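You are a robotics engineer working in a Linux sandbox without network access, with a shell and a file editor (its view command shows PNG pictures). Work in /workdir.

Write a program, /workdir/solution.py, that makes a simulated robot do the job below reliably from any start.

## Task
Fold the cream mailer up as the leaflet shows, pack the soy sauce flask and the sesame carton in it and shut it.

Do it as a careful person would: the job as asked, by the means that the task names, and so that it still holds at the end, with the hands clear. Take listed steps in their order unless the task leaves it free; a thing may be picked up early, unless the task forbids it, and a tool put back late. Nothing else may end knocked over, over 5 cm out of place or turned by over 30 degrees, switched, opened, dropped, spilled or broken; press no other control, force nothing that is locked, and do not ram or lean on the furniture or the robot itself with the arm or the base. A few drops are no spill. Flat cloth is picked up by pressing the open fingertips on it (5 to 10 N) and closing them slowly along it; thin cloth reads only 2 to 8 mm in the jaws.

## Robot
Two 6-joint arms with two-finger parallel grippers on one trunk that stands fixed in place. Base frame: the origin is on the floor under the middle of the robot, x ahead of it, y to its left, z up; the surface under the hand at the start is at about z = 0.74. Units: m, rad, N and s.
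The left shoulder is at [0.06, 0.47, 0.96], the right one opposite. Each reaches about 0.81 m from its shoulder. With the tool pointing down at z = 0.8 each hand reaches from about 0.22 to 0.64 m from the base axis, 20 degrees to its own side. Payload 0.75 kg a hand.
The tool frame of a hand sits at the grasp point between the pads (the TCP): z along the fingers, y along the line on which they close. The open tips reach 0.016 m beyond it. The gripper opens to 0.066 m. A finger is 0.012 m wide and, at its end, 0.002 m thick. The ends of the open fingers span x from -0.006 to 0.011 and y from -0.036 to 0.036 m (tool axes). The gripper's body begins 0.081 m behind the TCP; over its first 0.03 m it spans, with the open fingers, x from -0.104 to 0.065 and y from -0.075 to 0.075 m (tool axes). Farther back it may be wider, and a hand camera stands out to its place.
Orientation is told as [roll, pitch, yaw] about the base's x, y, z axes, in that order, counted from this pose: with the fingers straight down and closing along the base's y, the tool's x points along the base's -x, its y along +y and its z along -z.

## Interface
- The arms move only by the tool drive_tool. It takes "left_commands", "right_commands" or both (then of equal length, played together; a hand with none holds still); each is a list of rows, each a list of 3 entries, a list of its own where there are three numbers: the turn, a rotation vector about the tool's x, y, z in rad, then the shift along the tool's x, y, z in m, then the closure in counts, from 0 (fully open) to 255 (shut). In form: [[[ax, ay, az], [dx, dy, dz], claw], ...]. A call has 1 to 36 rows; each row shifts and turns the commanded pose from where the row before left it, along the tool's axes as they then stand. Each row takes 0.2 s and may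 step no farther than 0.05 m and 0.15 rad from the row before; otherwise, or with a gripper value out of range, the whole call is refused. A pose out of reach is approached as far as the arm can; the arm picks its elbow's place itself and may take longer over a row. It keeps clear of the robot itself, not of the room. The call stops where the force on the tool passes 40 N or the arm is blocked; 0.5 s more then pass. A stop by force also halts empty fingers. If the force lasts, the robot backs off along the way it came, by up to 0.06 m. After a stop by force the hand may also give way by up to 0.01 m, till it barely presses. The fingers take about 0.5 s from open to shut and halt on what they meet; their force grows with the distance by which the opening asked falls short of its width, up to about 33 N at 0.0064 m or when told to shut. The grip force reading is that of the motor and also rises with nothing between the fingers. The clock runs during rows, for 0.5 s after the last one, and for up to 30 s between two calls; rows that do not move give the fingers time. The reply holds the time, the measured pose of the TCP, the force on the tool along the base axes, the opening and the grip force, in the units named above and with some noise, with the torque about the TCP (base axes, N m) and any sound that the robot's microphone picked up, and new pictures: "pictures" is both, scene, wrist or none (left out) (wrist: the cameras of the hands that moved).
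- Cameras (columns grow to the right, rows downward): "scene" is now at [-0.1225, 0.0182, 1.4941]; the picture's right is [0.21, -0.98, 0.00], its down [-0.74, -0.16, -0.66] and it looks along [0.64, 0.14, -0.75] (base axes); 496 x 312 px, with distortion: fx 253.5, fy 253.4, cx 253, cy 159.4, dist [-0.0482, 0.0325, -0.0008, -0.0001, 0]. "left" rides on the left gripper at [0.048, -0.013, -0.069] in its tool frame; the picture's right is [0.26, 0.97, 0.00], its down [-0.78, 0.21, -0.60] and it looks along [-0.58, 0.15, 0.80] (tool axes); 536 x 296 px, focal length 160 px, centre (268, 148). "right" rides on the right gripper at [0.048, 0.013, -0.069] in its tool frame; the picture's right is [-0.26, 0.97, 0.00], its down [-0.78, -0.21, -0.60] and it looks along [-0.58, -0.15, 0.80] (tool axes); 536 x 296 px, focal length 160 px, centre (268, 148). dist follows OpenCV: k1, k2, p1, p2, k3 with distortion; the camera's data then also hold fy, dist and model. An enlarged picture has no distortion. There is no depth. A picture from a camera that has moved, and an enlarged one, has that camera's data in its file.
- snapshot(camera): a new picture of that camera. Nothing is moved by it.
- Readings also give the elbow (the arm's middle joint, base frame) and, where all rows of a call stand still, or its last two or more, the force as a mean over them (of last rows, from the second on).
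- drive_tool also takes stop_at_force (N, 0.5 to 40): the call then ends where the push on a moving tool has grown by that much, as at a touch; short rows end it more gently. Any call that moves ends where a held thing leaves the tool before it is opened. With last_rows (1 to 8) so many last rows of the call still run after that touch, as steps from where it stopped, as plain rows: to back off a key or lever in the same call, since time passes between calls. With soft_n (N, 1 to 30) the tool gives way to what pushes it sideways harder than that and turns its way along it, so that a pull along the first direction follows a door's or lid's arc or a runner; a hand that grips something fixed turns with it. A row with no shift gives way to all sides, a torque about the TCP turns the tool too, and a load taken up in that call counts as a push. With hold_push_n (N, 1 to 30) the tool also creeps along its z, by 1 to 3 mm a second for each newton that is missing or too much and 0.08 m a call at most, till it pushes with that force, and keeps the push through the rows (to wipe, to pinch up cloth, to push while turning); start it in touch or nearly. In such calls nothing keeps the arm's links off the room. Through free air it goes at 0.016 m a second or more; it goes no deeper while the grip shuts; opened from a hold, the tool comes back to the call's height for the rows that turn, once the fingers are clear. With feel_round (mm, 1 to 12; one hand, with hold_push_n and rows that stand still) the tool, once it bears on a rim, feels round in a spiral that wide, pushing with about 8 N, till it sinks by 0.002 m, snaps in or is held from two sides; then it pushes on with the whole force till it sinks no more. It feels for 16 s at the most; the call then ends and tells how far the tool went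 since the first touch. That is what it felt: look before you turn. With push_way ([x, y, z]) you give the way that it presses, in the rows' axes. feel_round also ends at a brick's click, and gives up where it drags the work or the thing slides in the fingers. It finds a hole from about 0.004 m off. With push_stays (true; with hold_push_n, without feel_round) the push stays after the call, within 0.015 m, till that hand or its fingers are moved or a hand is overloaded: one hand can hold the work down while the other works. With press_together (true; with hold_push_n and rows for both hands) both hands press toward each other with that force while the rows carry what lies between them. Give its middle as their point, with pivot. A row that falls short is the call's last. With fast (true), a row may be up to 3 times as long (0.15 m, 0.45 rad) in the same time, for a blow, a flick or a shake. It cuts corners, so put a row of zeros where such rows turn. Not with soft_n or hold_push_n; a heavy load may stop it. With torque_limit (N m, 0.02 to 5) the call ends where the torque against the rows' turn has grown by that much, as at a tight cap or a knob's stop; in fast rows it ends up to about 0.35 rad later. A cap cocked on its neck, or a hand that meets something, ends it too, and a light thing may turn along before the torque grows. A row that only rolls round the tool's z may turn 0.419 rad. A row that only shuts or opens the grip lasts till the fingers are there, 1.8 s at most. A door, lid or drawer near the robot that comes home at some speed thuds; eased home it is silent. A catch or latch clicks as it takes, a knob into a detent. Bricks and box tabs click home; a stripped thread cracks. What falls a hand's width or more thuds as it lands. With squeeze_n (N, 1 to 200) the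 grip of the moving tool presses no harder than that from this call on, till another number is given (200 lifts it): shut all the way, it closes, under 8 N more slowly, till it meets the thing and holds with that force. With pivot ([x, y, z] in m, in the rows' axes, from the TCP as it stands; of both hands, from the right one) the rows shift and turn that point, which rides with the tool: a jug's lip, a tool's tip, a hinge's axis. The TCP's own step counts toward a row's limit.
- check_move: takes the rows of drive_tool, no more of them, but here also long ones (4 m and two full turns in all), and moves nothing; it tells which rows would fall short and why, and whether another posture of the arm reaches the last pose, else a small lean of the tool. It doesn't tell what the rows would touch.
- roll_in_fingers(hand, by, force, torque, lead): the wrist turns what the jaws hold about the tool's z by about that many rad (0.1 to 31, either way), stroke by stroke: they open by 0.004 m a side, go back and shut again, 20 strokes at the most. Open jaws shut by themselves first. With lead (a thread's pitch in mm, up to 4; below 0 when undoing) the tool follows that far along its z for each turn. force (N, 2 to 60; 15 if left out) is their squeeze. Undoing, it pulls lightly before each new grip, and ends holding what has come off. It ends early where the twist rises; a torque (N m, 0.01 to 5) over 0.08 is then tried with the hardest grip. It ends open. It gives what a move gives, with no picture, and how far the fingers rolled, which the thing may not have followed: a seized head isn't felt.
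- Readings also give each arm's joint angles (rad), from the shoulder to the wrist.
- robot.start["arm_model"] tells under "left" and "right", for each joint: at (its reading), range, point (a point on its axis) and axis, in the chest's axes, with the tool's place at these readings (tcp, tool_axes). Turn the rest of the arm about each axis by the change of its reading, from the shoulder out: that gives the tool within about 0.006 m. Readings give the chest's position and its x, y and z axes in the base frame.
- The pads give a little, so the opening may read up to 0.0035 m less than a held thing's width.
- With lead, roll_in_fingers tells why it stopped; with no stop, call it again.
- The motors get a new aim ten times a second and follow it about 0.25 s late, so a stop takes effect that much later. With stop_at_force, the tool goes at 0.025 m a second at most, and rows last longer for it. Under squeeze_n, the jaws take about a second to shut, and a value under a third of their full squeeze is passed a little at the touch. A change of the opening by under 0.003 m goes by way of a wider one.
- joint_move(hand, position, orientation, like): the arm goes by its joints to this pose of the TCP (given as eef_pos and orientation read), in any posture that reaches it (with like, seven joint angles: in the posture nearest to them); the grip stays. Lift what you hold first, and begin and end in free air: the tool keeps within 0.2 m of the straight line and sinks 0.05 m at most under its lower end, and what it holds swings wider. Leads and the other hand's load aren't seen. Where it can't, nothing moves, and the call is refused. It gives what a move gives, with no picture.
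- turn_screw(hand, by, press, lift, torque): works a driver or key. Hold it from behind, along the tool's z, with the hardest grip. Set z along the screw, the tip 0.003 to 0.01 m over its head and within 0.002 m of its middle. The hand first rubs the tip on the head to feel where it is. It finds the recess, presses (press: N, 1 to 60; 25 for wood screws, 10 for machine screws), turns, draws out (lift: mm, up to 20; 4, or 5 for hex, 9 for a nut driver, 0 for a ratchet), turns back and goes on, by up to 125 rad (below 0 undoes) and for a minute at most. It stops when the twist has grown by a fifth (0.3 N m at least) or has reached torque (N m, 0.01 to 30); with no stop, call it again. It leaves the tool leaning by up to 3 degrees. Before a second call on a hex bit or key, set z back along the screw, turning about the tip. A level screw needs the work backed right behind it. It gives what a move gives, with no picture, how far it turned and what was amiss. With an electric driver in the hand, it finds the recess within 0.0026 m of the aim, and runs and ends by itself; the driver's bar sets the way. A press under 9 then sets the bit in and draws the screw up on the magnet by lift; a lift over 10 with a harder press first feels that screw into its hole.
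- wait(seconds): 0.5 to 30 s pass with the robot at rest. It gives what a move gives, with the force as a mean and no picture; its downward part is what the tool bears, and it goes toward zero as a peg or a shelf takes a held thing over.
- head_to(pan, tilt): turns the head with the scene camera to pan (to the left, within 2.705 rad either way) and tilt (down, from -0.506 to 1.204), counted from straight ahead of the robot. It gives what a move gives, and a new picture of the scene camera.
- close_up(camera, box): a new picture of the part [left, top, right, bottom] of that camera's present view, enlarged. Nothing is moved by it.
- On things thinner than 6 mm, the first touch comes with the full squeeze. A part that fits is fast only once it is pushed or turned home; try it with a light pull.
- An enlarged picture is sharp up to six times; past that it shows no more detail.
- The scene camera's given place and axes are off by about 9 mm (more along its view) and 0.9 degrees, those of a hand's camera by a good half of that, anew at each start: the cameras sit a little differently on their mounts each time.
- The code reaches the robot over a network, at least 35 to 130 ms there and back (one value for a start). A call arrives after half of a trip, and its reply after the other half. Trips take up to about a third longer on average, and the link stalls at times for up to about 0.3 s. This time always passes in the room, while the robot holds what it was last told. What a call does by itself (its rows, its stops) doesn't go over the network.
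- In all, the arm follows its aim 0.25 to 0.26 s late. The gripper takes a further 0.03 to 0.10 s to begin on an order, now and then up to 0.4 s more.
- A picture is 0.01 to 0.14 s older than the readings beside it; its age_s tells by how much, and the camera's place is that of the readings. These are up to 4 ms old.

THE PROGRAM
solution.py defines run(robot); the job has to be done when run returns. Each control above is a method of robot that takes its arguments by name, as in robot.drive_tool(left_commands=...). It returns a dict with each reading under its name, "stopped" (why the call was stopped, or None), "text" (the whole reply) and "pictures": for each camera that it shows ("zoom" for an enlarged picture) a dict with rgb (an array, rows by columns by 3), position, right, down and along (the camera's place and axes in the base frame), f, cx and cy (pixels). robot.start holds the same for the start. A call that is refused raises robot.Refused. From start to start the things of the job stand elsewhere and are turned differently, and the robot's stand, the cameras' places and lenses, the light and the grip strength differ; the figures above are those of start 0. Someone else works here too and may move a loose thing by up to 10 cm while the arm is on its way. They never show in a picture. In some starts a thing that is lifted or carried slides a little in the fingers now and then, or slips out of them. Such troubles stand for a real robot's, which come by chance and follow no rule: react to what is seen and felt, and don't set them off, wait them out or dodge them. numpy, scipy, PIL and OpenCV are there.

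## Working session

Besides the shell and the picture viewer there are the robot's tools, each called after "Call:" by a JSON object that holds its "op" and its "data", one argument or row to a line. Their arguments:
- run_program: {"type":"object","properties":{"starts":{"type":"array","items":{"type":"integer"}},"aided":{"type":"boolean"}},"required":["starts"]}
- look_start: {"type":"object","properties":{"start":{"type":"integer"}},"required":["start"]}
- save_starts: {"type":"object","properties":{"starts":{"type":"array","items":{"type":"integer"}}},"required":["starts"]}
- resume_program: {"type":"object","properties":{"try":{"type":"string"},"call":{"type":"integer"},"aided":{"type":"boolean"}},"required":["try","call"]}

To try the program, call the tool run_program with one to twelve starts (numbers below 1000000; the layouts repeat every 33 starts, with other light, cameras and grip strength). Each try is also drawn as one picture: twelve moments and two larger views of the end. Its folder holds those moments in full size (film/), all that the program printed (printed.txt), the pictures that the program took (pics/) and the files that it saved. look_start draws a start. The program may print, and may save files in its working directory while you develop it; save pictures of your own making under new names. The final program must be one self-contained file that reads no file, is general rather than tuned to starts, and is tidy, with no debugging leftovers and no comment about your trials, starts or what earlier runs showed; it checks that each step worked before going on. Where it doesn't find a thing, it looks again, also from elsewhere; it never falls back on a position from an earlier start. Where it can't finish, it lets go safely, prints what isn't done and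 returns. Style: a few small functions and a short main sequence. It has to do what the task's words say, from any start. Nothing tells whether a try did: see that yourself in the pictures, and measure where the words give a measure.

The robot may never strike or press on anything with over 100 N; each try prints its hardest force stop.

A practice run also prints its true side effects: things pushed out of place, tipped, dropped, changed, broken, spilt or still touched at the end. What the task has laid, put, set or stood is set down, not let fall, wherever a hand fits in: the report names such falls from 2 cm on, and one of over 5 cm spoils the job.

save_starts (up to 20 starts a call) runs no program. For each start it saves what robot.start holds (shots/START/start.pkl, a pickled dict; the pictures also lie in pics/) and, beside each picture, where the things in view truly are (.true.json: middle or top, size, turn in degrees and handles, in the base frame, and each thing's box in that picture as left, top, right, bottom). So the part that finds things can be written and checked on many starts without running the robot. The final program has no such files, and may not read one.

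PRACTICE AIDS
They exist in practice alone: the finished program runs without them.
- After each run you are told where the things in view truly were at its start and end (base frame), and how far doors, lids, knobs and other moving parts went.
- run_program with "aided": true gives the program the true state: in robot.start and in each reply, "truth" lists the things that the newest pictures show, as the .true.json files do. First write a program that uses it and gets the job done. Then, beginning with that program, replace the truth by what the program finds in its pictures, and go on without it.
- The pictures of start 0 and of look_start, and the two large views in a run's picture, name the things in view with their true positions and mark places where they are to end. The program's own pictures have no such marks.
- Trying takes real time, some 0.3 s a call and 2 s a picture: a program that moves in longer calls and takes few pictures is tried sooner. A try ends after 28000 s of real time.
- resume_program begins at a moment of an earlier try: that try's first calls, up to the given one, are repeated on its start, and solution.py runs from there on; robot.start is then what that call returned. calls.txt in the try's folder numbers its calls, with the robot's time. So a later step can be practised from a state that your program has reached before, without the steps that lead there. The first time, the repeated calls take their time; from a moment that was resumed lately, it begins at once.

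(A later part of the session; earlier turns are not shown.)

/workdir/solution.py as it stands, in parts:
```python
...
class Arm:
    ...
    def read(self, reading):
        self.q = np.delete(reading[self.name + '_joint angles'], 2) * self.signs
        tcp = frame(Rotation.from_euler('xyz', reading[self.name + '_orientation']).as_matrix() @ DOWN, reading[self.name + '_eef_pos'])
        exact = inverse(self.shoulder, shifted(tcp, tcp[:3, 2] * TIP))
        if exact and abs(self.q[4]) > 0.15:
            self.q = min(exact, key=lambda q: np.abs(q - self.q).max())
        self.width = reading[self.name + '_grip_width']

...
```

```bash
cd /workdir && cat dev/fold.py
```

```text
# ---------------------------------------------------------------- the front and back walls

def straddle(x, edge, opening, tilt):
    """The upright hand with its outer fingertip at a left ear's edge; a tilt above 0 turns both about the ear's crease."""
    dip, rise = np.radians(min(tilt, 0)), np.radians(max(tilt, 0))
    inner = (x, edge - opening - EAR_ROOT, max(CARD, -opening * np.sin(dip)))
    return frame(rx(rise), (0, EAR_ROOT, 0)) @ frame(rx(dip), inner) @ tool((0, opening / 2, 0), -UP, -AHEAD)


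def raise_ear(rig, box, end, dip):
    """Press on a flat left ear with one finger, squeeze its edge with the other and tilt it up. Tells whether it came along."""
    arm, x = rig.left, ENDS[end] * 0.09
    rig.move({arm: [at(shifted(box.pose @ straddle(x, EAR_TIP + 0.003, OPEN, dip), 0.07 * UP), OPEN)]})
    M = box.look()
    start = M @ straddle(x, EAR_TIP + 0.003, OPEN, dip)
    off = rig.touch(arm, start, [shifted(start, 0.07 * UP)])
    M = shifted(M, off - 0.5 * M[:3, 1] * (off @ M[:3, 1]))
    rig.move({arm: [at(press=11), at(press=19)]})
    dip -= np.clip(np.degrees(np.arcsin(arm.pose[2, 1])) - dip, -1, 1)
    bite = [(0, 0.0625), (0, 0.059), (0, 0.056), (0, 0.056), (0.9, 0.052), (1.8, 0.048), (1.8, 0.048)]
    rig.move({arm: [at(M @ straddle(x, EAR_TIP, opening, dip + more), opening) for more, opening in bite]})
    rig.move({arm: [M @ straddle(x, EAR_TIP, 0.048, tilt) for tilt in np.linspace(3, 54, 9)] + [at(press=14)] + [at()] * 6})
    caught = arm.width > 0.0483
    rig.move({arm: [at(opening=OPEN, press=0), backed(arm.aim, 0.02), shifted(M @ straddle(x, EAR_TIP + 0.02, OPEN, 18), 0.07 * UP)]})
    box.expect({f'left {end} ear': 25 * caught})
    box.look()
    return caught


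def ear_grip(end, wall):
    """The left hand's pose on the left ear of the front or back wall, with the wall raised by this angle."""
    name, sign, slant = f'left {end} ear', ENDS[end], np.radians(40)
    ear = np.interp(wall, (0, 30, 90, 150, 170), (47, 38, 3, -17, -35))
    grip = tool((sign * 0.096, 0.128, CARD / 2), (-sign * np.sin(slant), -np.cos(slant), 0), sign * AHEAD)
    return folded({end: wall, name: ear})[name] @ grip


def take_ear(rig, box, grip):
    """Come in level, one finger under the raised ear, and pinch it. Tells whether it is in the jaws."""
    M = box.pose
    outside = M @ shifted(grip, 0.045 * LEFT)
    rig.move({rig.left: [at(shifted(outside, 0.05 * UP), 0.05), shifted(outside, 0.01 * UP), outside, M @ grip]})
    rig.move({rig.left: PINCH})
    if rig.left.width > PINCHED:
        return True
    leave_ear(rig, M)
    box.look()
    return False


def leave_ear(rig, M):
    outside = shifted(rig.left.aim, 0.045 * M[:3, 1])
    rig.move({rig.left: [at(opening=0.045), outside, shifted(outside, 0.04 * UP)]})


def draw_blank(rig, box, stage):
    """Till the mailer lies well for this stage, draw it along with the left fingertips pressed on its left side panel."""
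    arm, grip = rig.left, tool((0.04, 0.205, CARD), lean(22, -120), -LEFT)
    for _ in range(4):
        M = box.pose
        goal = M if stage.ease(M) > 0.08 else stage.better(M, (0.06, -0.06, 0), (0, 1, 1))
        if stage.cost(M) - stage.cost(goal) < 0.05:
            return
        off = rig.touch(arm, M @ grip, [at(shifted(M @ grip, 0.1 * UP), SHUT)])
        rig.move({arm: [at(press=8)] + [shifted(between(M, goal, t) @ grip, off) for t in np.linspace(0.125, 1, 8)] + [at(press=3), at(press=0)]})
        rig.move({arm: [shifted(arm.aim, 0.1 * UP)]})
        box.expect(pose=goal)
        box.look()


def take_wall_by_ear(rig, box, end, stage):
    """The ear is tried for after it came up, and after every second time that it did not seem to."""
    if box[end] > 10:
        return take_ear(rig, box, ear_grip(end, box[end]))
    for count, dip in enumerate((-2.4, -3.1, -1.7, -2.4, -3.8, -1.0)):
        draw_blank(rig, box, stage)
        if (raise_ear(rig, box, end, dip) or count % 2) and take_ear(rig, box, ear_grip(end, 0)):
            return True
    return False


def raise_wall(rig, box, end, stage, onward):
    """Fold the front or back wall up by its left ear, far enough for it to stay, and take the mailer to the next stage's place meanwhile."""
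    arm, goal = rig.left, onward.place
    box.look(end)
    require(take_wall_by_ear(rig, box, end, stage), f'the {end} wall could not be taken by its ear')
    walls = [wall for wall in np.r_[10, 20:80:3, np.linspace(80, 165, 15)] if wall > box[end] + 5]
    rig.move({arm: [onward.approach(box.pose, np.interp(wall, (20, 80), (0, 1))) @ ear_grip(end, wall) for wall in walls]})
    box.expect({'back': 80, end: 86, f'left {end} ear': 3, f'right {end} ear': -10}, goal)
    rig.wait(12)
    rig.move({arm: [goal @ ear_grip(end, wall) for wall in np.linspace(157, 92, 8)]})
    leave_ear(rig, goal)
    box.look(end)
    require(box[end] > 81, f'the {end} wall does not stand')


# ---------------------------------------------------------------- the ears

PANEL_HOLD = tool((0, -0.19, CARD), lean(22, 90), -LEFT)


def hold_panel(rig, box):
    """The right hand presses the flat right side panel on the table."""
    T = box.pose @ PANEL_HOLD
    rig.touch(rig.right, T, [at(shifted(T, 0.1 * UP), OPEN)])
    rig.move({rig.right: [at(press=20)]})
    return box.look()


def leave_panel(rig):
    rig.move({rig.right: [at(press=0), shifted(rig.right.aim, 0.05 * UP), shifted(rig.right.aim, 0.13 * UP - 0.17 * LEFT)]})


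def ear_push(side, end, wall, angle):
    """The pose of the shut fingertips behind an ear that stands at this angle."""
    s, name = SIDES[side], f'{side} {end} ear'
    radius = np.interp(angle, (-28, 90), (0.046, 0.038))
    bearing = np.interp(angle, (0, 155), (93, 76) if end == 'back' else (80, 97))
    point = apply(folded({end: wall, name: angle})[name], (ENDS[end] * 0.083, s * (EAR_ROOT + radius), -0.004))
    return tool(point, lean(57, -s * bearing), -AHEAD)


def fold_ear(rig, arm, M, end, wall):
    """Push an ear in far past the right angle, and hold it there till its crease has set."""
    def push(angle, out=0.0, up=0.0):
        return M @ shifted(ear_push(arm.name, end, wall, angle), (0, arm.side * out, up))

    rig.move({arm: [at(push(-28, 0.04, 0.07), SHUT), push(-28, 0.03, 0.01), push(-28)] + [push(angle) for angle in range(-10, 156, 15)]})
    rig.wait(7)
    rig.move({arm: [push(angle) for angle in (140, 120, 95, 70)] + [push(70, 0.05, 0.07)]})


def check_ear(box, side, end, held=False):
    ear = f'{side} {end} ear'
    box.expect({ear: 90})
    box.look(ear, held=held)
    require(box[ear] > 78, f'the {ear} is not folded in')


def fold_left_ears(rig, box, stage):
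    box.look()
    draw_blank(rig, box, stage)
    hold_panel(rig, box)
    for end, wall in (('back', 76), ('front', 78)):
        fold_ear(rig, rig.left, box.pose, end, wall)
        box.expect({end: 74})
        check_ear(box, 'left', end)
    leave_panel(rig)


# ---------------------------------------------------------------- the side walls

TILT, SLANT, LIFT = 10, 14, 0.11


def lid_grip(side, wall, lid):
    s = SIDES[side]
    return folded({'back': wall, 'lid': lid})['lid'] @ tool((0.19, s * 0.064, CARD / 2), (-0.17, -s, 0), s * AHEAD)


def take_lid(rig, arm, M, wall):
    grip = M @ lid_grip(arm.name, wall, 0)
    rig.move({arm: [at(shifted(backed(grip, 0.1), 0.03 * UP), OPEN), backed(grip, 0.09), grip, *PINCH]})
    require(arm.width > PINCHED, 'the lid is not in the jaws')


def leave_lid(arm):
    return [at(press=0), at(opening=0.04), at(), backed(arm.aim, 0.11)]


def tilted(M, degrees):
    """The mailer tipped about the floor's right edge."""
    pivot, R = np.array([0, -0.0982, 0]), rx(np.radians(degrees))
    return M @ frame(R, pivot - R @ pivot)


def panel_grip(outer, top, inner):
    """The left hand's pose on the left side panel's end."""
    slant = np.radians(SLANT)
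    grip = tool((-0.018, 0.208, CARD / 2), (np.sin(slant), -np.cos(slant), 0), -AHEAD)
    return folded({'left outer': outer, 'left top': top, 'left inner': inner})['left inner'] @ grip


def raise_left_side(rig, box):
    """The right hand tips the mailer by its lid, so that the left one can take the side panel and bend it up."""
    L, R = rig.arms
    M, wall = box.look('left outer'), box['back']
    take_lid(rig, R, M, wall)
    rig.move({R: [at(press=6)] + [M @ lid_grip('right', wall + t * (90 - wall), -12 * t) for t in (0.33, 0.67, 1)]})
    box.expect({'back': 80})
    M = box.look(held=True)
    hold, outer = np.linalg.inv(M) @ R.aim, box['left outer'] * (box['left outer'] > 8)
    rig.move({R: [at(press=0)] + [tilted(M, angle) @ hold for angle in (3, 6, TILT, TILT, TILT)]})
    grip = tilted(M, TILT) @ panel_grip(outer, 0, 20)
    outside = shifted(grip, 0.06 * M[:3, 1] - 0.005 * UP)
    rig.move({L: [at(shifted(outside, 0.07 * UP), OPEN), outside, shifted(grip, -0.005 * UP), at(grip, SHUT), at(), at()]})
    require(L.width > PINCHED, 'the left side panel is not in the jaws')
    steps = [(t, tilted(M, TILT * min(1, 1.6 * (1 - t)))) for t in np.linspace(0.1, 1, 10)]
    rig.move({R: [T @ hold for _, T in steps] + [at(press=7)],
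              L: [T @ panel_grip(outer + (90 - outer) * t, 8 * t, 20 - 8 * t) for t, T in steps]})
    rig.move({R: [M @ lid_grip('right', wall, -12) for wall in (97, 104)] + [at()] * 6})
    rig.move({R: [at(M @ lid_grip('right', 92, -4), press=0)]})
    rig.move({R: leave_lid(R)})
    rig.move({L: [M @ panel_grip(outer, 3, 7) for outer in (78, 68, 58, 48)] + [at(opening=0.04)]})
    rig.move({L: [backed(L.aim, 0.05)]})
    box.expect({'back': 86, 'front': 80, 'left outer': 47}, shifted(M, -0.012 * M[:3, 0]))
    box.look('left outer')
    require(box['left outer'] > 35 and box['back'] > 81, 'the left side does not stay up')


def nudge_front(rig, box):
    """Push the front wall upright."""
    def tips(x, z):
        return box.pose @ tool((x, 0.05, z), lean(20, -90), -AHEAD)

    rig.move({rig.left: [at(tips(-0.105, 0.13), SHUT), tips(-0.105, 0.05), tips(-0.085, 0.048), tips(-0.066, 0.048), at(), at()]})
    rig.move({rig.left: [tips(-0.08, 0.05), tips(-0.09, 0.06), tips(-0.09, 0.13)]})
    box.expect({'front': 87})
    box.look()
    require(box['front'] > 82, 'the front wall leans out')


def roll_grip(M, side, outer, fold):
    """The hand at a side panel whose outer wall is raised, and inner wall folded, by these angles.

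    At first the shut fingers bear the panel from below; in the end the jaws sit astride its top."""
    s, depth = SIDES[side], 0.035
    panels = folded({side + ' outer': outer, side + ' top': fold / 2, side + ' inner': fold / 2})
    slope = np.radians(max(outer + fold, 55))
    a = apply(panels[side + ' outer'], (-0.026, s * (0.1653 - depth), 0))
    b = apply(panels[side + ' inner'], (-0.026, s * 0.2362, 0)) - (0.064 - depth) * np.array([0, s * np.cos(slope), np.sin(slope)])
    tilt, opening = np.radians(np.interp(outer, (45, 80), (57, 65))), np.interp(outer, (40, 78), (SHUT, OPEN))
    if fold > 45:
        tilt, opening = min(np.arctan2(b[2] - a[2], s * (a[1] - b[1])), tilt), min(np.linalg.norm(b - a), OPEN)
    return at(M @ frame(rx(-s * tilt), b) @ tool((0, s * opening / 2, 0), lean(SLANT, 0), -AHEAD), opening)


def wall_grip(M, side, opening, height, tilt=0):
    """The jaws astride a side wall, with the outer fingertip on it at this height."""
    s = SIDES[side]
    hand = tool((0, -s * opening / 2, 0), lean(SLANT, 0), -AHEAD)
    return at(M @ frame(rx(-s * np.radians(tilt)), (-0.016, s * 0.1, height)) @ hand, opening)


def get_under(rig, arm, M, outer):
    under, out = roll_grip(M, arm.name, outer, 0.3 * outer)[0], arm.side * M[:3, 1]
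    rig.move({arm: [at(shifted(under, 0.065 * out + 0.07 * UP), SHUT), shifted(under, 0.065 * out), under]})


def roll(rig, box, arm, M):
    """Stand the outer wall up, roll the inner wall over the ears, and work it down till both tabs have clicked."""
    def astride(*grip):
        return wall_grip(M, side, *grip)

    side, clicks = arm.name, rig.clicks
    rig.move({arm: [roll_grip(M, side, *angles) for angles in [(45, 14), (55, 18), (66, 22), (78, 27), (88, 35)] +
                    [(91, fold) for fold in (50, 62, 74, 86, 95)] + [(89, fold) for fold in range(105, 146, 10)]]})
    rig.move({arm: [astride(*grip) for grip in ((0.042, 0.036, 8), (0.04, 0.02), (0.03, 0.02), (0.03, 0.02), (0.023, 0.021),
                                                (0.019, 0.023), (0.016, 0.026), (0.0125, 0.028))]})
    for opening in (0.009, 0.008, 0.009, 0.007, 0.009, 0.006):
        rig.move({arm: [at(opening=opening), at(), at()]})
        if arm.width > 0.0115:
            rig.move({arm: [astride(opening, 0.036), at()]})
        rig.move({arm: [astride(opening, 0.022), astride(opening, 0.016), at(press=7), at(press=13), at()]})
        rig.move({arm: [at(opening=0.0125, press=0), at()]})
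        if rig.clicks >= clicks + 2:
            box.expect({side + ' outer': 90, side + ' top': 83, side + ' inner': 97, side + ' back ear': 90, side + ' front ear': 90}, lock=True)
            return box.expect({'front': 85, 'back': 85.5}, M)
        rig.move({arm: [astride(0.0125, 0.03)]})
    box.expect({side + ' outer': 55, side + ' top': 45, side + ' inner': 55})
    raise Failed(f'the {side} tabs did not click home')


def roll_left_side(rig, box):
    L, R = rig.arms
    box.look('left outer')
    hold_panel(rig, box)
    nudge_front(rig, box)
    get_under(rig, L, box.pose, 30)
    roll(rig, box, L, box.pose)
    rig.move({L: withdraw(L, 0.03)[:3]})
    leave_panel(rig)


def take_wall(rig, box):
    """The left hand grips the finished left wall. Returns its pose on the mailer."""
    arm = rig.left
    grip = wall_grip(box.pose, 'left', 0.0125, 0.026)[0]
    rig.move({arm: [at(backed(grip, 0.075), 0.034), grip, at(opening=0.0125), *PINCH]})
    require(0.006 < arm.width < 0.013, 'the left wall is not in the jaws')
    arm.aim = arm.pose
    return np.linalg.inv(box.look(held=True)) @ arm.aim


def fold_right_ears(rig, box, hold, goal):
    """Lift the mailer to where the right hand reaches its ears, fold them, and set it down with its side panel on that hand."""
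    def borne():
        require(L.width > 0.006, 'the mailer slipped')
        return L.pose @ np.linalg.inv(hold)

    L, R = rig.arms
    L.rest = goal @ hold
    rig.move({L: [shifted(box.pose, LIFT * UP) @ hold, shifted(goal, LIFT * UP) @ hold]})
    for end in ENDS:
        if box[f'right {end} ear'] < 78:
            fold_ear(rig, R, borne(), end, 85)
            box.expect(pose=borne())
            check_ear(box, 'right', end, held=True)
    get_under(rig, R, borne(), -5)
    steps = [(t, shifted(goal, (1 - t) * LIFT * UP)) for t in np.linspace(1 / 6, 1, 6)]
    rig.move({L: [T @ hold for _, T in steps] + [at(press=10)], R: [roll_grip(T, 'right', 42 * t, 13 * t) for t, T in steps]})
    L.rest = None
    box.expect(pose=levelled(borne()))


def roll_right_side(rig, box, goal):
    L, R = rig.arms
    box.expect(pose=levelled(box.pose))
    box.look('right outer')
    hold = take_wall(rig, box)
    if box['right outer'] < 35:
        fold_right_ears(rig, box, hold, goal)
    else:
        rig.move({L: [at(press=10)]})
        get_under(rig, R, box.pose, 30)
    roll(rig, box, R, box.pose)
    rig.move({arm: withdraw(arm, 0.03) for arm in rig.arms})
    box.expect({'lid': 0})
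    box.look()


def bring_box(rig, box, stage):
    """Unless the open box stands well for this stage, slide it there by its left wall."""
    if stage.ease(box.look()) < 0.05:
        hold = take_wall(rig, box)
        goal = stage.better(box.pose)
        rig.move({rig.left: [between(box.pose, goal, t) @ hold for t in np.linspace(0.2, 1, 5)]})
        rig.move({rig.left: withdraw(rig.left, 0.03)})
        box.expect(pose=goal)
```

```bash
cd /workdir && cat dev/pack.py dev/dbg.py; cat p.sh v.py build.sh
```

```text
# ---------------------------------------------------------------- packing

ITEM_GRIP = tool((0.004, 0, 0.008), lean(27, 0), UP)


def seat(level):
    """Where an item is let go: along the box, this high over the table."""
    return frame(ry(np.radians(-6)) @ rz(np.pi / 2), (0.003, 0, level))


def choose_grip(arm, pose):
    """The grip from either end of an item; the hand leans sideways as far as it must to reach."""
    grips = [(abs(tilt), pose @ frame(rz(end)) @ ITEM_GRIP @ frame(rx(np.radians(tilt))))
             for end in (0, np.pi) for tilt in range(-16, 17, 4)]
    return max(grips, key=lambda g: min(arm.ease(g[1]), arm.ease(shifted(g[1], 0.09 * UP)), 0.25) - 0.008 * g[0] + 0.01 * arm.ease(g[1]))[1]


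def holds_item(arm):
    return 0.044 < arm.width < 0.057


def pick(rig, item):
    arm = rig.right
    park(rig, arm)
    pose = item.find(rig)
    grip = choose_grip(arm, pose)
    rig.jump(arm, shifted(grip, (0.12 if arm.ease(shifted(grip, 0.12 * UP)) > 0.03 else 0.09) * UP))
    rig.move({arm: [at(shifted(grip, 0.04 * UP), OPEN)]})
    score, seen = item.match(rig.hand_view(arm), pose, 0.018, 0.2)
    require(score > 0.22 and gap(seen, pose)[0] < 0.009, f'the {item.name} is not where it was')
    rig.move({arm: [shifted(grip, 0.015 * UP), grip]})
    rig.move({arm: PINCH})
    require(holds_item(arm), f'the {item.name} is not in the jaws')
    arm.rest = grip
    rig.move({arm: [shifted(grip, 0.02 * UP), shifted(grip, 0.09 * UP)]})


def put(rig, item, M, level):
    arm, T = rig.right, M @ seat(level) @ ITEM_GRIP
    over = shifted(T, M[:3, :3] @ (-0.018, 0, 0.095 - level))
    way = [shifted(over, -0.15 * M[:3, 1]), over, shifted(T, (0.055 - level) * UP - 0.003 * M[:3, 0])]
    rig.move({arm: way[:2]})
    require(holds_item(arm), f'the {item.name} slipped')
    arm.rest = None
    rig.move({arm: [way[2], T]})
    rig.move({arm: [at(opening=min(arm.width + 0.011, OPEN)), at(), at()]})
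    rig.move({arm: way[::-1]})


def packed(box, item, level):
    """Whether at least 8 square centimetres of the item show inside the box."""
    M = box.look()
    cells = np.argwhere(item.unlike_card(*colour_map(box.picture(0), level + item.height)))
    points = apply(np.linalg.inv(M), np.c_[AREA + CELL * cells, np.full(len(cells), TABLE)])
    return np.all(np.abs(points[:, :2]) < (0.05, 0.085), 1).sum() * CELL ** 2 > 0.0008


def pack(rig, box, stage, item, level, drop):
    """Lay the item in the box at this level; it is let go a little higher."""
    bring_box(rig, box, stage)
    if not packed(box, item, level):
        pick(rig, item)
        put(rig, item, box.look(), level + drop)
        require(packed(box, item, level), f'the {item.name} is not in the mailer')


# ---------------------------------------------------------------- shutting

WALL = 88
BOX_PIN = tool((-0.033, -0.092, 0.071), lean(62, 90), UP)


def wing_grip(M, side, angle, out=0.0, up=0.0):
    """The hand at a lid wing that is folded by this angle: one finger on the wing, the other behind the lid."""
    s = SIDES[side]
    panels = folded({'back': WALL, side + ' wing': angle})
    front = apply(panels[side + ' wing'], (0.194, s * 0.128, -np.interp(angle, (40, 100), (0.003, 0))))
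    back = apply(panels['lid'], (0.194, 0, -np.interp(angle, (0, 60, 110, 150), (0, 0.012, 0.008, 0))))
    opening = max(back[0] - front[0], SHUT)
    return at(M @ tool(front + (opening / 2, s * out, up), lean(68, -s * 90), UP), opening)


def fold_wing(rig, box, arm):
    """Fold a wing flat against the lid and keep both in the jaws."""
    M, side = box.pose, arm.name
    rig.move({arm: [wing_grip(M, side, -35, 0.07, 0.03), wing_grip(M, side, -35), wing_grip(M, side, -10)]})
    rig.insist(arm, [wing_grip(M, side, angle) for angle in range(15, 151, 15)])
    arm.bias = 0.0
    rig.move({arm: [at(), wing_grip(M, side, 165), wing_grip(M, side, 175), *PINCH]})
    require(0.0045 < arm.width < 0.012, f'the {side} wing is not folded')
    box.expect({side + ' wing': 102}, lock=True)


def flap_grip(flap):
    return folded({'back': WALL, 'flap': flap})['flap'] @ tool((0.273, 0.06, CARD / 2), -LEFT, AHEAD)


def crease_flap(rig, box):
    arm, M, start = rig.left, box.pose, box['flap'] * (box['flap'] > 10)
    grip = M @ flap_grip(start)
    rig.move({arm: [at(backed(grip, 0.1), OPEN), backed(grip, 0.045), grip, *PINCH]})
    require(arm.width > PINCHED, 'the flap is not in the jaws')
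    rig.move({arm: [M @ flap_grip(angle) for angle in range(10, 131, 15) if angle > start]})
    rig.move({arm: [M @ flap_grip(angle) for angle in (110, 90, 70)] + [at(opening=0.035), at(), backed(M @ flap_grip(70), 0.1)]})
    box.expect({'flap': 63})
    box.look('flap', held=True)
    require(box['flap'] > 50, 'the flap is not folded')


def fold_wings_and_flap(rig, box, stage):
    """One hand holds the lid while the other folds."""
    L, R = rig.arms
    if not box['left wing']:
        bring_box(rig, box, stage)
    take_lid(rig, L, box.look('flap'), WALL)
    rig.move({L: [at(press=10), at(press=20)]})
    box.look(held=True)
    fold_wing(rig, box, R)
    rig.move({L: leave_lid(L), R: [at(press=10), at(press=20)]})
    box.look(held=True)
    if box['flap'] < 50:
        crease_flap(rig, box)
    fold_wing(rig, box, L)
    rig.move({arm: [at(press=0)] + [wing_grip(box.pose, arm.name, angle) for angle in (160, 140, 120, 100, 80)] +
              [wing_grip(box.pose, arm.name, 80, 0.08, 0.02)] for arm in rig.arms})


def tuck_grip(M, lid, flap, tilt=None):
    """The left hand astride the lid's front crease: one finger on the flap, the other on the lid.

    With a tilt given, the jaws are open and only the finger on the lid is placed."""
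    panels = folded({'back': np.interp(lid, (0, 15), (85, 91)), 'lid': lid, 'flap': flap})
    front, back = apply(panels['flap'], (0.2756, 0, 0)), apply(panels['lid'], (0.2076, 0, 0))
    span = back - front
    opening = OPEN if tilt is not None else min(np.linalg.norm(span), OPEN)
    tilt = np.arctan2(span[2], span[0]) if tilt is None else np.radians(tilt)
    hand = tool((-opening / 2, 0, 0), lean(np.interp(np.degrees(tilt), (-45, 0), (46, 5)), -90), LEFT)
    return at(M @ frame(ry(-tilt), back) @ hand, opening)


def shut_lid(rig, box):
    """The right hand pins the box by a wall; the left one brings the lid down, squeezes the flap in behind the front wall, and presses."""
    L, R = rig.arms
    M = box.look('lid')
    rig.touch(R, M @ BOX_PIN, [at(M @ shifted(BOX_PIN, (0, -0.04, 0.04)), 0.03)])
    rig.move({R: [at(press=10), at(press=20)]})
    M = box.look()
    start = tuck_grip(M, -4, 45)[0]
    behind = shifted(backed(start, 0.04), 0.01 * UP)
    rig.move({L: [at(shifted(behind, 0.15 * M[:3, 1] + 0.03 * UP), OPEN), behind, start]})
    rig.move({L: [tuck_grip(M, lid, 50) for lid in (4, 12, 20)]})
    rig.insist(L, [tuck_grip(M, *angles) for angles in ((28, 52), (35, 56), (39, 70), (42, 85), (45, 98), (48, 108), (51, 112),
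                                                        (56, 112), (60, 112), (64, 111), (68, 108))])
    L.bias = 0.0
    rig.move({L: [tuck_grip(M, 70, 98), tuck_grip(M, 71, 0, 18)]})
    rig.move({L: [tuck_grip(M, 76, 0, 10)], R: [at(press=0), shifted(R.aim, -0.05 * M[:3, 1] + 0.03 * UP)]})
    rig.move({L: [tuck_grip(M, lid, 90, tilt) for lid, tilt in ((82, 3), (88, -3), (92, -5))] + [at(press=5)]})
    box.expect({'back': 90.5, 'lid': 91, 'flap': 88})
    rig.wait(8)
    rig.move({L: [at(shifted(L.aim, 0.03 * UP), press=0), shifted(L.aim, 0.12 * UP)]})
    for arm in rig.arms:
        park(rig, arm)
    box.look('lid')
    require(box['lid'] > 85, 'the lid is not shut')


import pickle, sys, time, traceback
np.set_printoptions(precision=4, suppress=True, linewidth=200)
LOG, DATA, G = [], [], {}
say = print
SHOW = {'draw_blank', 'roll', 'put', 'shut_lid', 'take_wall', 'fold_right_ears', 'bring_box'}
def log(*a):
    with open('log.txt', 'a') as f: say(*a, file=f)
def print(*a):
    log('##', *a); say(len(LOG), *[str(x)[:110] for x in a])
def short(n):
    return ''.join(w[0] for w in n.split()) if ' ' in n else n[:2] if n in ('lid', 'flap') else n[0]
def panel_name(n):
    return n[13:].replace('wall top', 'top').replace(' wall', '').replace('lid wing', 'wing').replace('tuck flap', 'flap')
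PIV = {'cream mailer': (0, 0), 'cream mailer front wall': (-0.059, 0), 'cream mailer back wall': (0.059, 0), 'cream mailer left outer wall': (0, 0.0982), 'cream mailer right outer wall': (0, -0.0982)}
def true_pose(truth):
    th = {t['name']: t for t in truth}
    if 'cream mailer' not in th: return None
    a = np.array([PIV[n] for n in PIV if n in th]); b = np.array([th[n].get('pivot', th[n]['centre'])[:2] for n in PIV if n in th])
    a0, b0 = a - a.mean(0), b - b.mean(0)
    h = np.arctan2((a0[:, 0] * b0[:, 1] - a0[:, 1] * b0[:, 0]).sum(), (a0 * b0).sum())
    if len(a) < 3: h = np.radians(th['cream mailer']['yaw'] + 90)
    return planar(*(b.mean(0) - rz(h)[:2, :2] @ a.mean(0)), h)
def where(depth=2):
    f = sys._getframe(depth)
    while f.f_code.co_name in ('touch', 'insist', 'try_move', '<listcomp>', '<genexpr>', 'check_ear'): f = f.f_back
    return f.f_code.co_name, f.f_lineno
def keep(label, cam, more='', **k):
    rig, box = G['rig'], G.get('box'); truth = G.get('truth') or []; s = ''
    if box:
        T = true_pose(truth); inv = np.linalg.inv(box.pose)
        if T is not None:
            if 'W' not in G: G['W'] = box.pose @ np.linalg.inv(T)
            d = inv @ G['W'] @ T
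            s = ' d=%.0f,%.0f,%.1f t%.0f' % (*d[:2, 3] * 1000, np.degrees(heading_of(d)), next(t['tilt'] for t in truth if t['name'] == 'cream mailer'))
        old = G.setdefault('now', {})
        for t in truth:
            if 'now' in t and abs(t['now'] - old.get(t['name'], 0)) > 3.5: s += ' %s=%.0f' % (short(panel_name(t['name'])), t['now']); old[t['name']] = t['now']
        s += ' | ' + ' '.join('%s%d,%d,%d w%.1f' % (a.name[0].upper(), *(1000 * (inv @ a.pose)[:3, 3]).round(), 1000 * a.width) for a in rig.arms if np.abs((inv @ a.pose)[1, 3]) < 0.26)
    log(len(LOG), label, '%.0fs' % G.get('t', 0), s, more, G.pop('heard', ''))
    LOG.append(dict(label=label, cam=dict(cam.__dict__), M=box and box.pose, angles=box and dict(box.angles), truth=truth, W=G.get('W'), hands=[(a.pose, a.width, a.side) for a in rig.arms], **k))
class Spy:
    def __init__(self, robot): self.robot, self.start, self.Refused = robot, robot.start, robot.Refused
    def __getattr__(self, name):
        def call(**k):
            r = getattr(self.robot, name)(**k)
            if r.get('pictures'): G['truth'] = r.get('truth')
            G['t'] = r.get('t', G.get('t', 0))
            if r.get('stopped'): log('  STOP', re.sub(r'stopped in |hand|stops so far.*', '', r['stopped'])[:70])
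            G['heard'] = G.get('heard', '') + ' '.join(re.findall('heard:.*', r['text']))
            return r
        return call
def wrap(cls, name):
    def deco(f):
        old = getattr(cls, name); setattr(cls, name, lambda self, *a, **k: f(old, self, *a, **k))
    return deco
@wrap(Rig, '__init__')
def _(old, self, robot): old(self, Spy(robot)); G.clear(); G['rig'] = self
@wrap(Mailer, '__init__')
def _(old, self, *a): old(self, *a); G['box'] = self
@wrap(Mailer, 'locate')
def _(old, self, cam, *a):
    r = old(self, cam, *a); G['cam'], G['share'] = cam, r[2]
    if r[2] < 0.55 or a[0] > 0.1: keep('relocate', cam, 'fit %.2f' % r[2], found=r)
    return r
@wrap(Mailer, 'look')
def _(old, self, *a, **k):
    r = old(self, *a, **k)
    true = {panel_name(t['name']): t['now'] for t in G.get('truth') or [] if 'now' in t}
    keep('LOOK %s:%d' % where(3), G['cam'], 'fit %.2f ' % G['share'] + ' '.join('%s?%.0f' % (short(n), v) for n, v in self.angles.items() if n in a or abs(true.get(n, v) - v) > 4)); return r
@wrap(Item, 'match')
def _(old, self, cam, *a):
    score, T = r = old(self, cam, *a); t = next((t for t in G.get('truth') or [] if t['name'] == self.name), None); s = ''
    if t:
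        d = np.linalg.inv(G['W'] @ frame(rz(np.radians(t['yaw'] + 90)), t['centre'])) @ T
        s = 'err %.0f,%.0f,%.0f z%.3f t%.0f' % (*1000 * d[:2, 3], np.degrees(heading_of(d)), t['foot_top_z'][0], t['tilt'])
    keep('%s %s' % (self.name[-6:], where(3)[0]), cam, '%.2f %s' % (score, s), item=T); return r
@wrap(Rig, 'move')
def _(old, self, *a, **k):
    name, line = where(3)
    try: old(self, *a, **k)
    except Failed:
        keep('FAILED %s:%d' % (name, line), G['box'].picture(0)); raise
    if name in SHOW and sys._getframe(2).f_code.co_name not in ('insist', 'touch'): keep('%s:%d' % (name, line), G['box'].picture(0))
@wrap(Rig, 'note')
def _(old, self, reply):
    old(self, reply)
    for a in self.arms: DATA.append((a.name, a.command.copy(), a.q.copy(), np.array(reply[a.name + '_ft_force']), reply[a.name + '_torque'], a.press, a.lead.copy(), a.width, G.get('t')))
    return reply
_better = Stage.better
def better(self, *a):
    M = _better(self, *a)
    log('  place', M[:2, 3].round(3), np.degrees(heading_of(M)).round(), 'ease %.2f clear %.3f' % (self.ease(M), self.room.clearance(M, self.strips)), 'from %.2f' % self.ease(a[0])); return M
Stage.better = better
_let_go = let_go
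def let_go(rig):
    if 'box' in G: keep('before let_go', G['box'].picture(0))
    _let_go(rig)
_run = run
def run(robot):
    try: _run(robot)
    except Exception as e:
        log(traceback.format_exc()); say('CRASH', repr(e)[:100], [f.name for f in traceback.extract_tb(e.__traceback__)][2:])
    pickle.dump(LOG, open('log.pkl', 'wb')); pickle.dump(DATA, open('data.pkl', 'wb'))
_raise_ear = raise_ear
def raise_ear(rig, box, end, dip):
    r = _raise_ear(rig, box, end, dip); log('  bite', dip, r, '%.1f' % (1000 * [d[7] for d in DATA if d[0] == 'left'][-2])); return r
#!/bin/bash
r=${1:-$(ls -td runs/* | head -1)}
cut -c1-${W:-200} $r/log.txt | sed -E -e 's/  +/ /g' -e 's/\[ /[/g' -e 's/heard: //' | sed -n "${2:-1},${3:-\$}p"
"view log pictures: v.py run [o] idx...  (o = overlay of the model's edges)"
import sys
exec(open('/workdir/dev/tv.py').read())
a=sys.argv[1:]; run=a.pop(0); ov=bool(a and a[0]=='o' and a.pop(0))
LOG=pickle.load(open(run+'/log.pkl','rb')); ims=[]
for i in map(int,a):
    e=LOG[i]; cam=cam_of(e)
    if ov:
        M,ang=e['found'][:2] if 'found' in e else (e['M'],e['angles'])
        ims.append(picture(cam,M,ang,f"{i} {e['label']}",k=1.3 if len(a)>1 else 2))
    else:
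        img=cam.rgb[...,::-1].copy(); cv2.putText(img,f"{i} {e['label']}",(3,14),0,0.5,(0,0,255),1); ims.append(img)
H=max(i.shape[0] for i in ims); W=max(i.shape[1] for i in ims)
ims=[np.pad(i,((0,H-i.shape[0]),(0,W-i.shape[1]),(0,0))) for i in ims]
sheet(ims,3 if len(ims)>4 and not ov else min(2,len(ims)))
#!/bin/bash
# ./build.sh [dbg.py]
cd /workdir/dev; cat head.py model.py vision.py track.py goods.py arm.py calib.py fold.py pack.py plan.py main.py "$@" > ../solution.py
```

```bash
cd /workdir && ./build.sh dbg.py && python3 -c "import ast;ast.parse(open('solution.py').read())" && wc -l solution.py
```

```text
1617 solution.py
```

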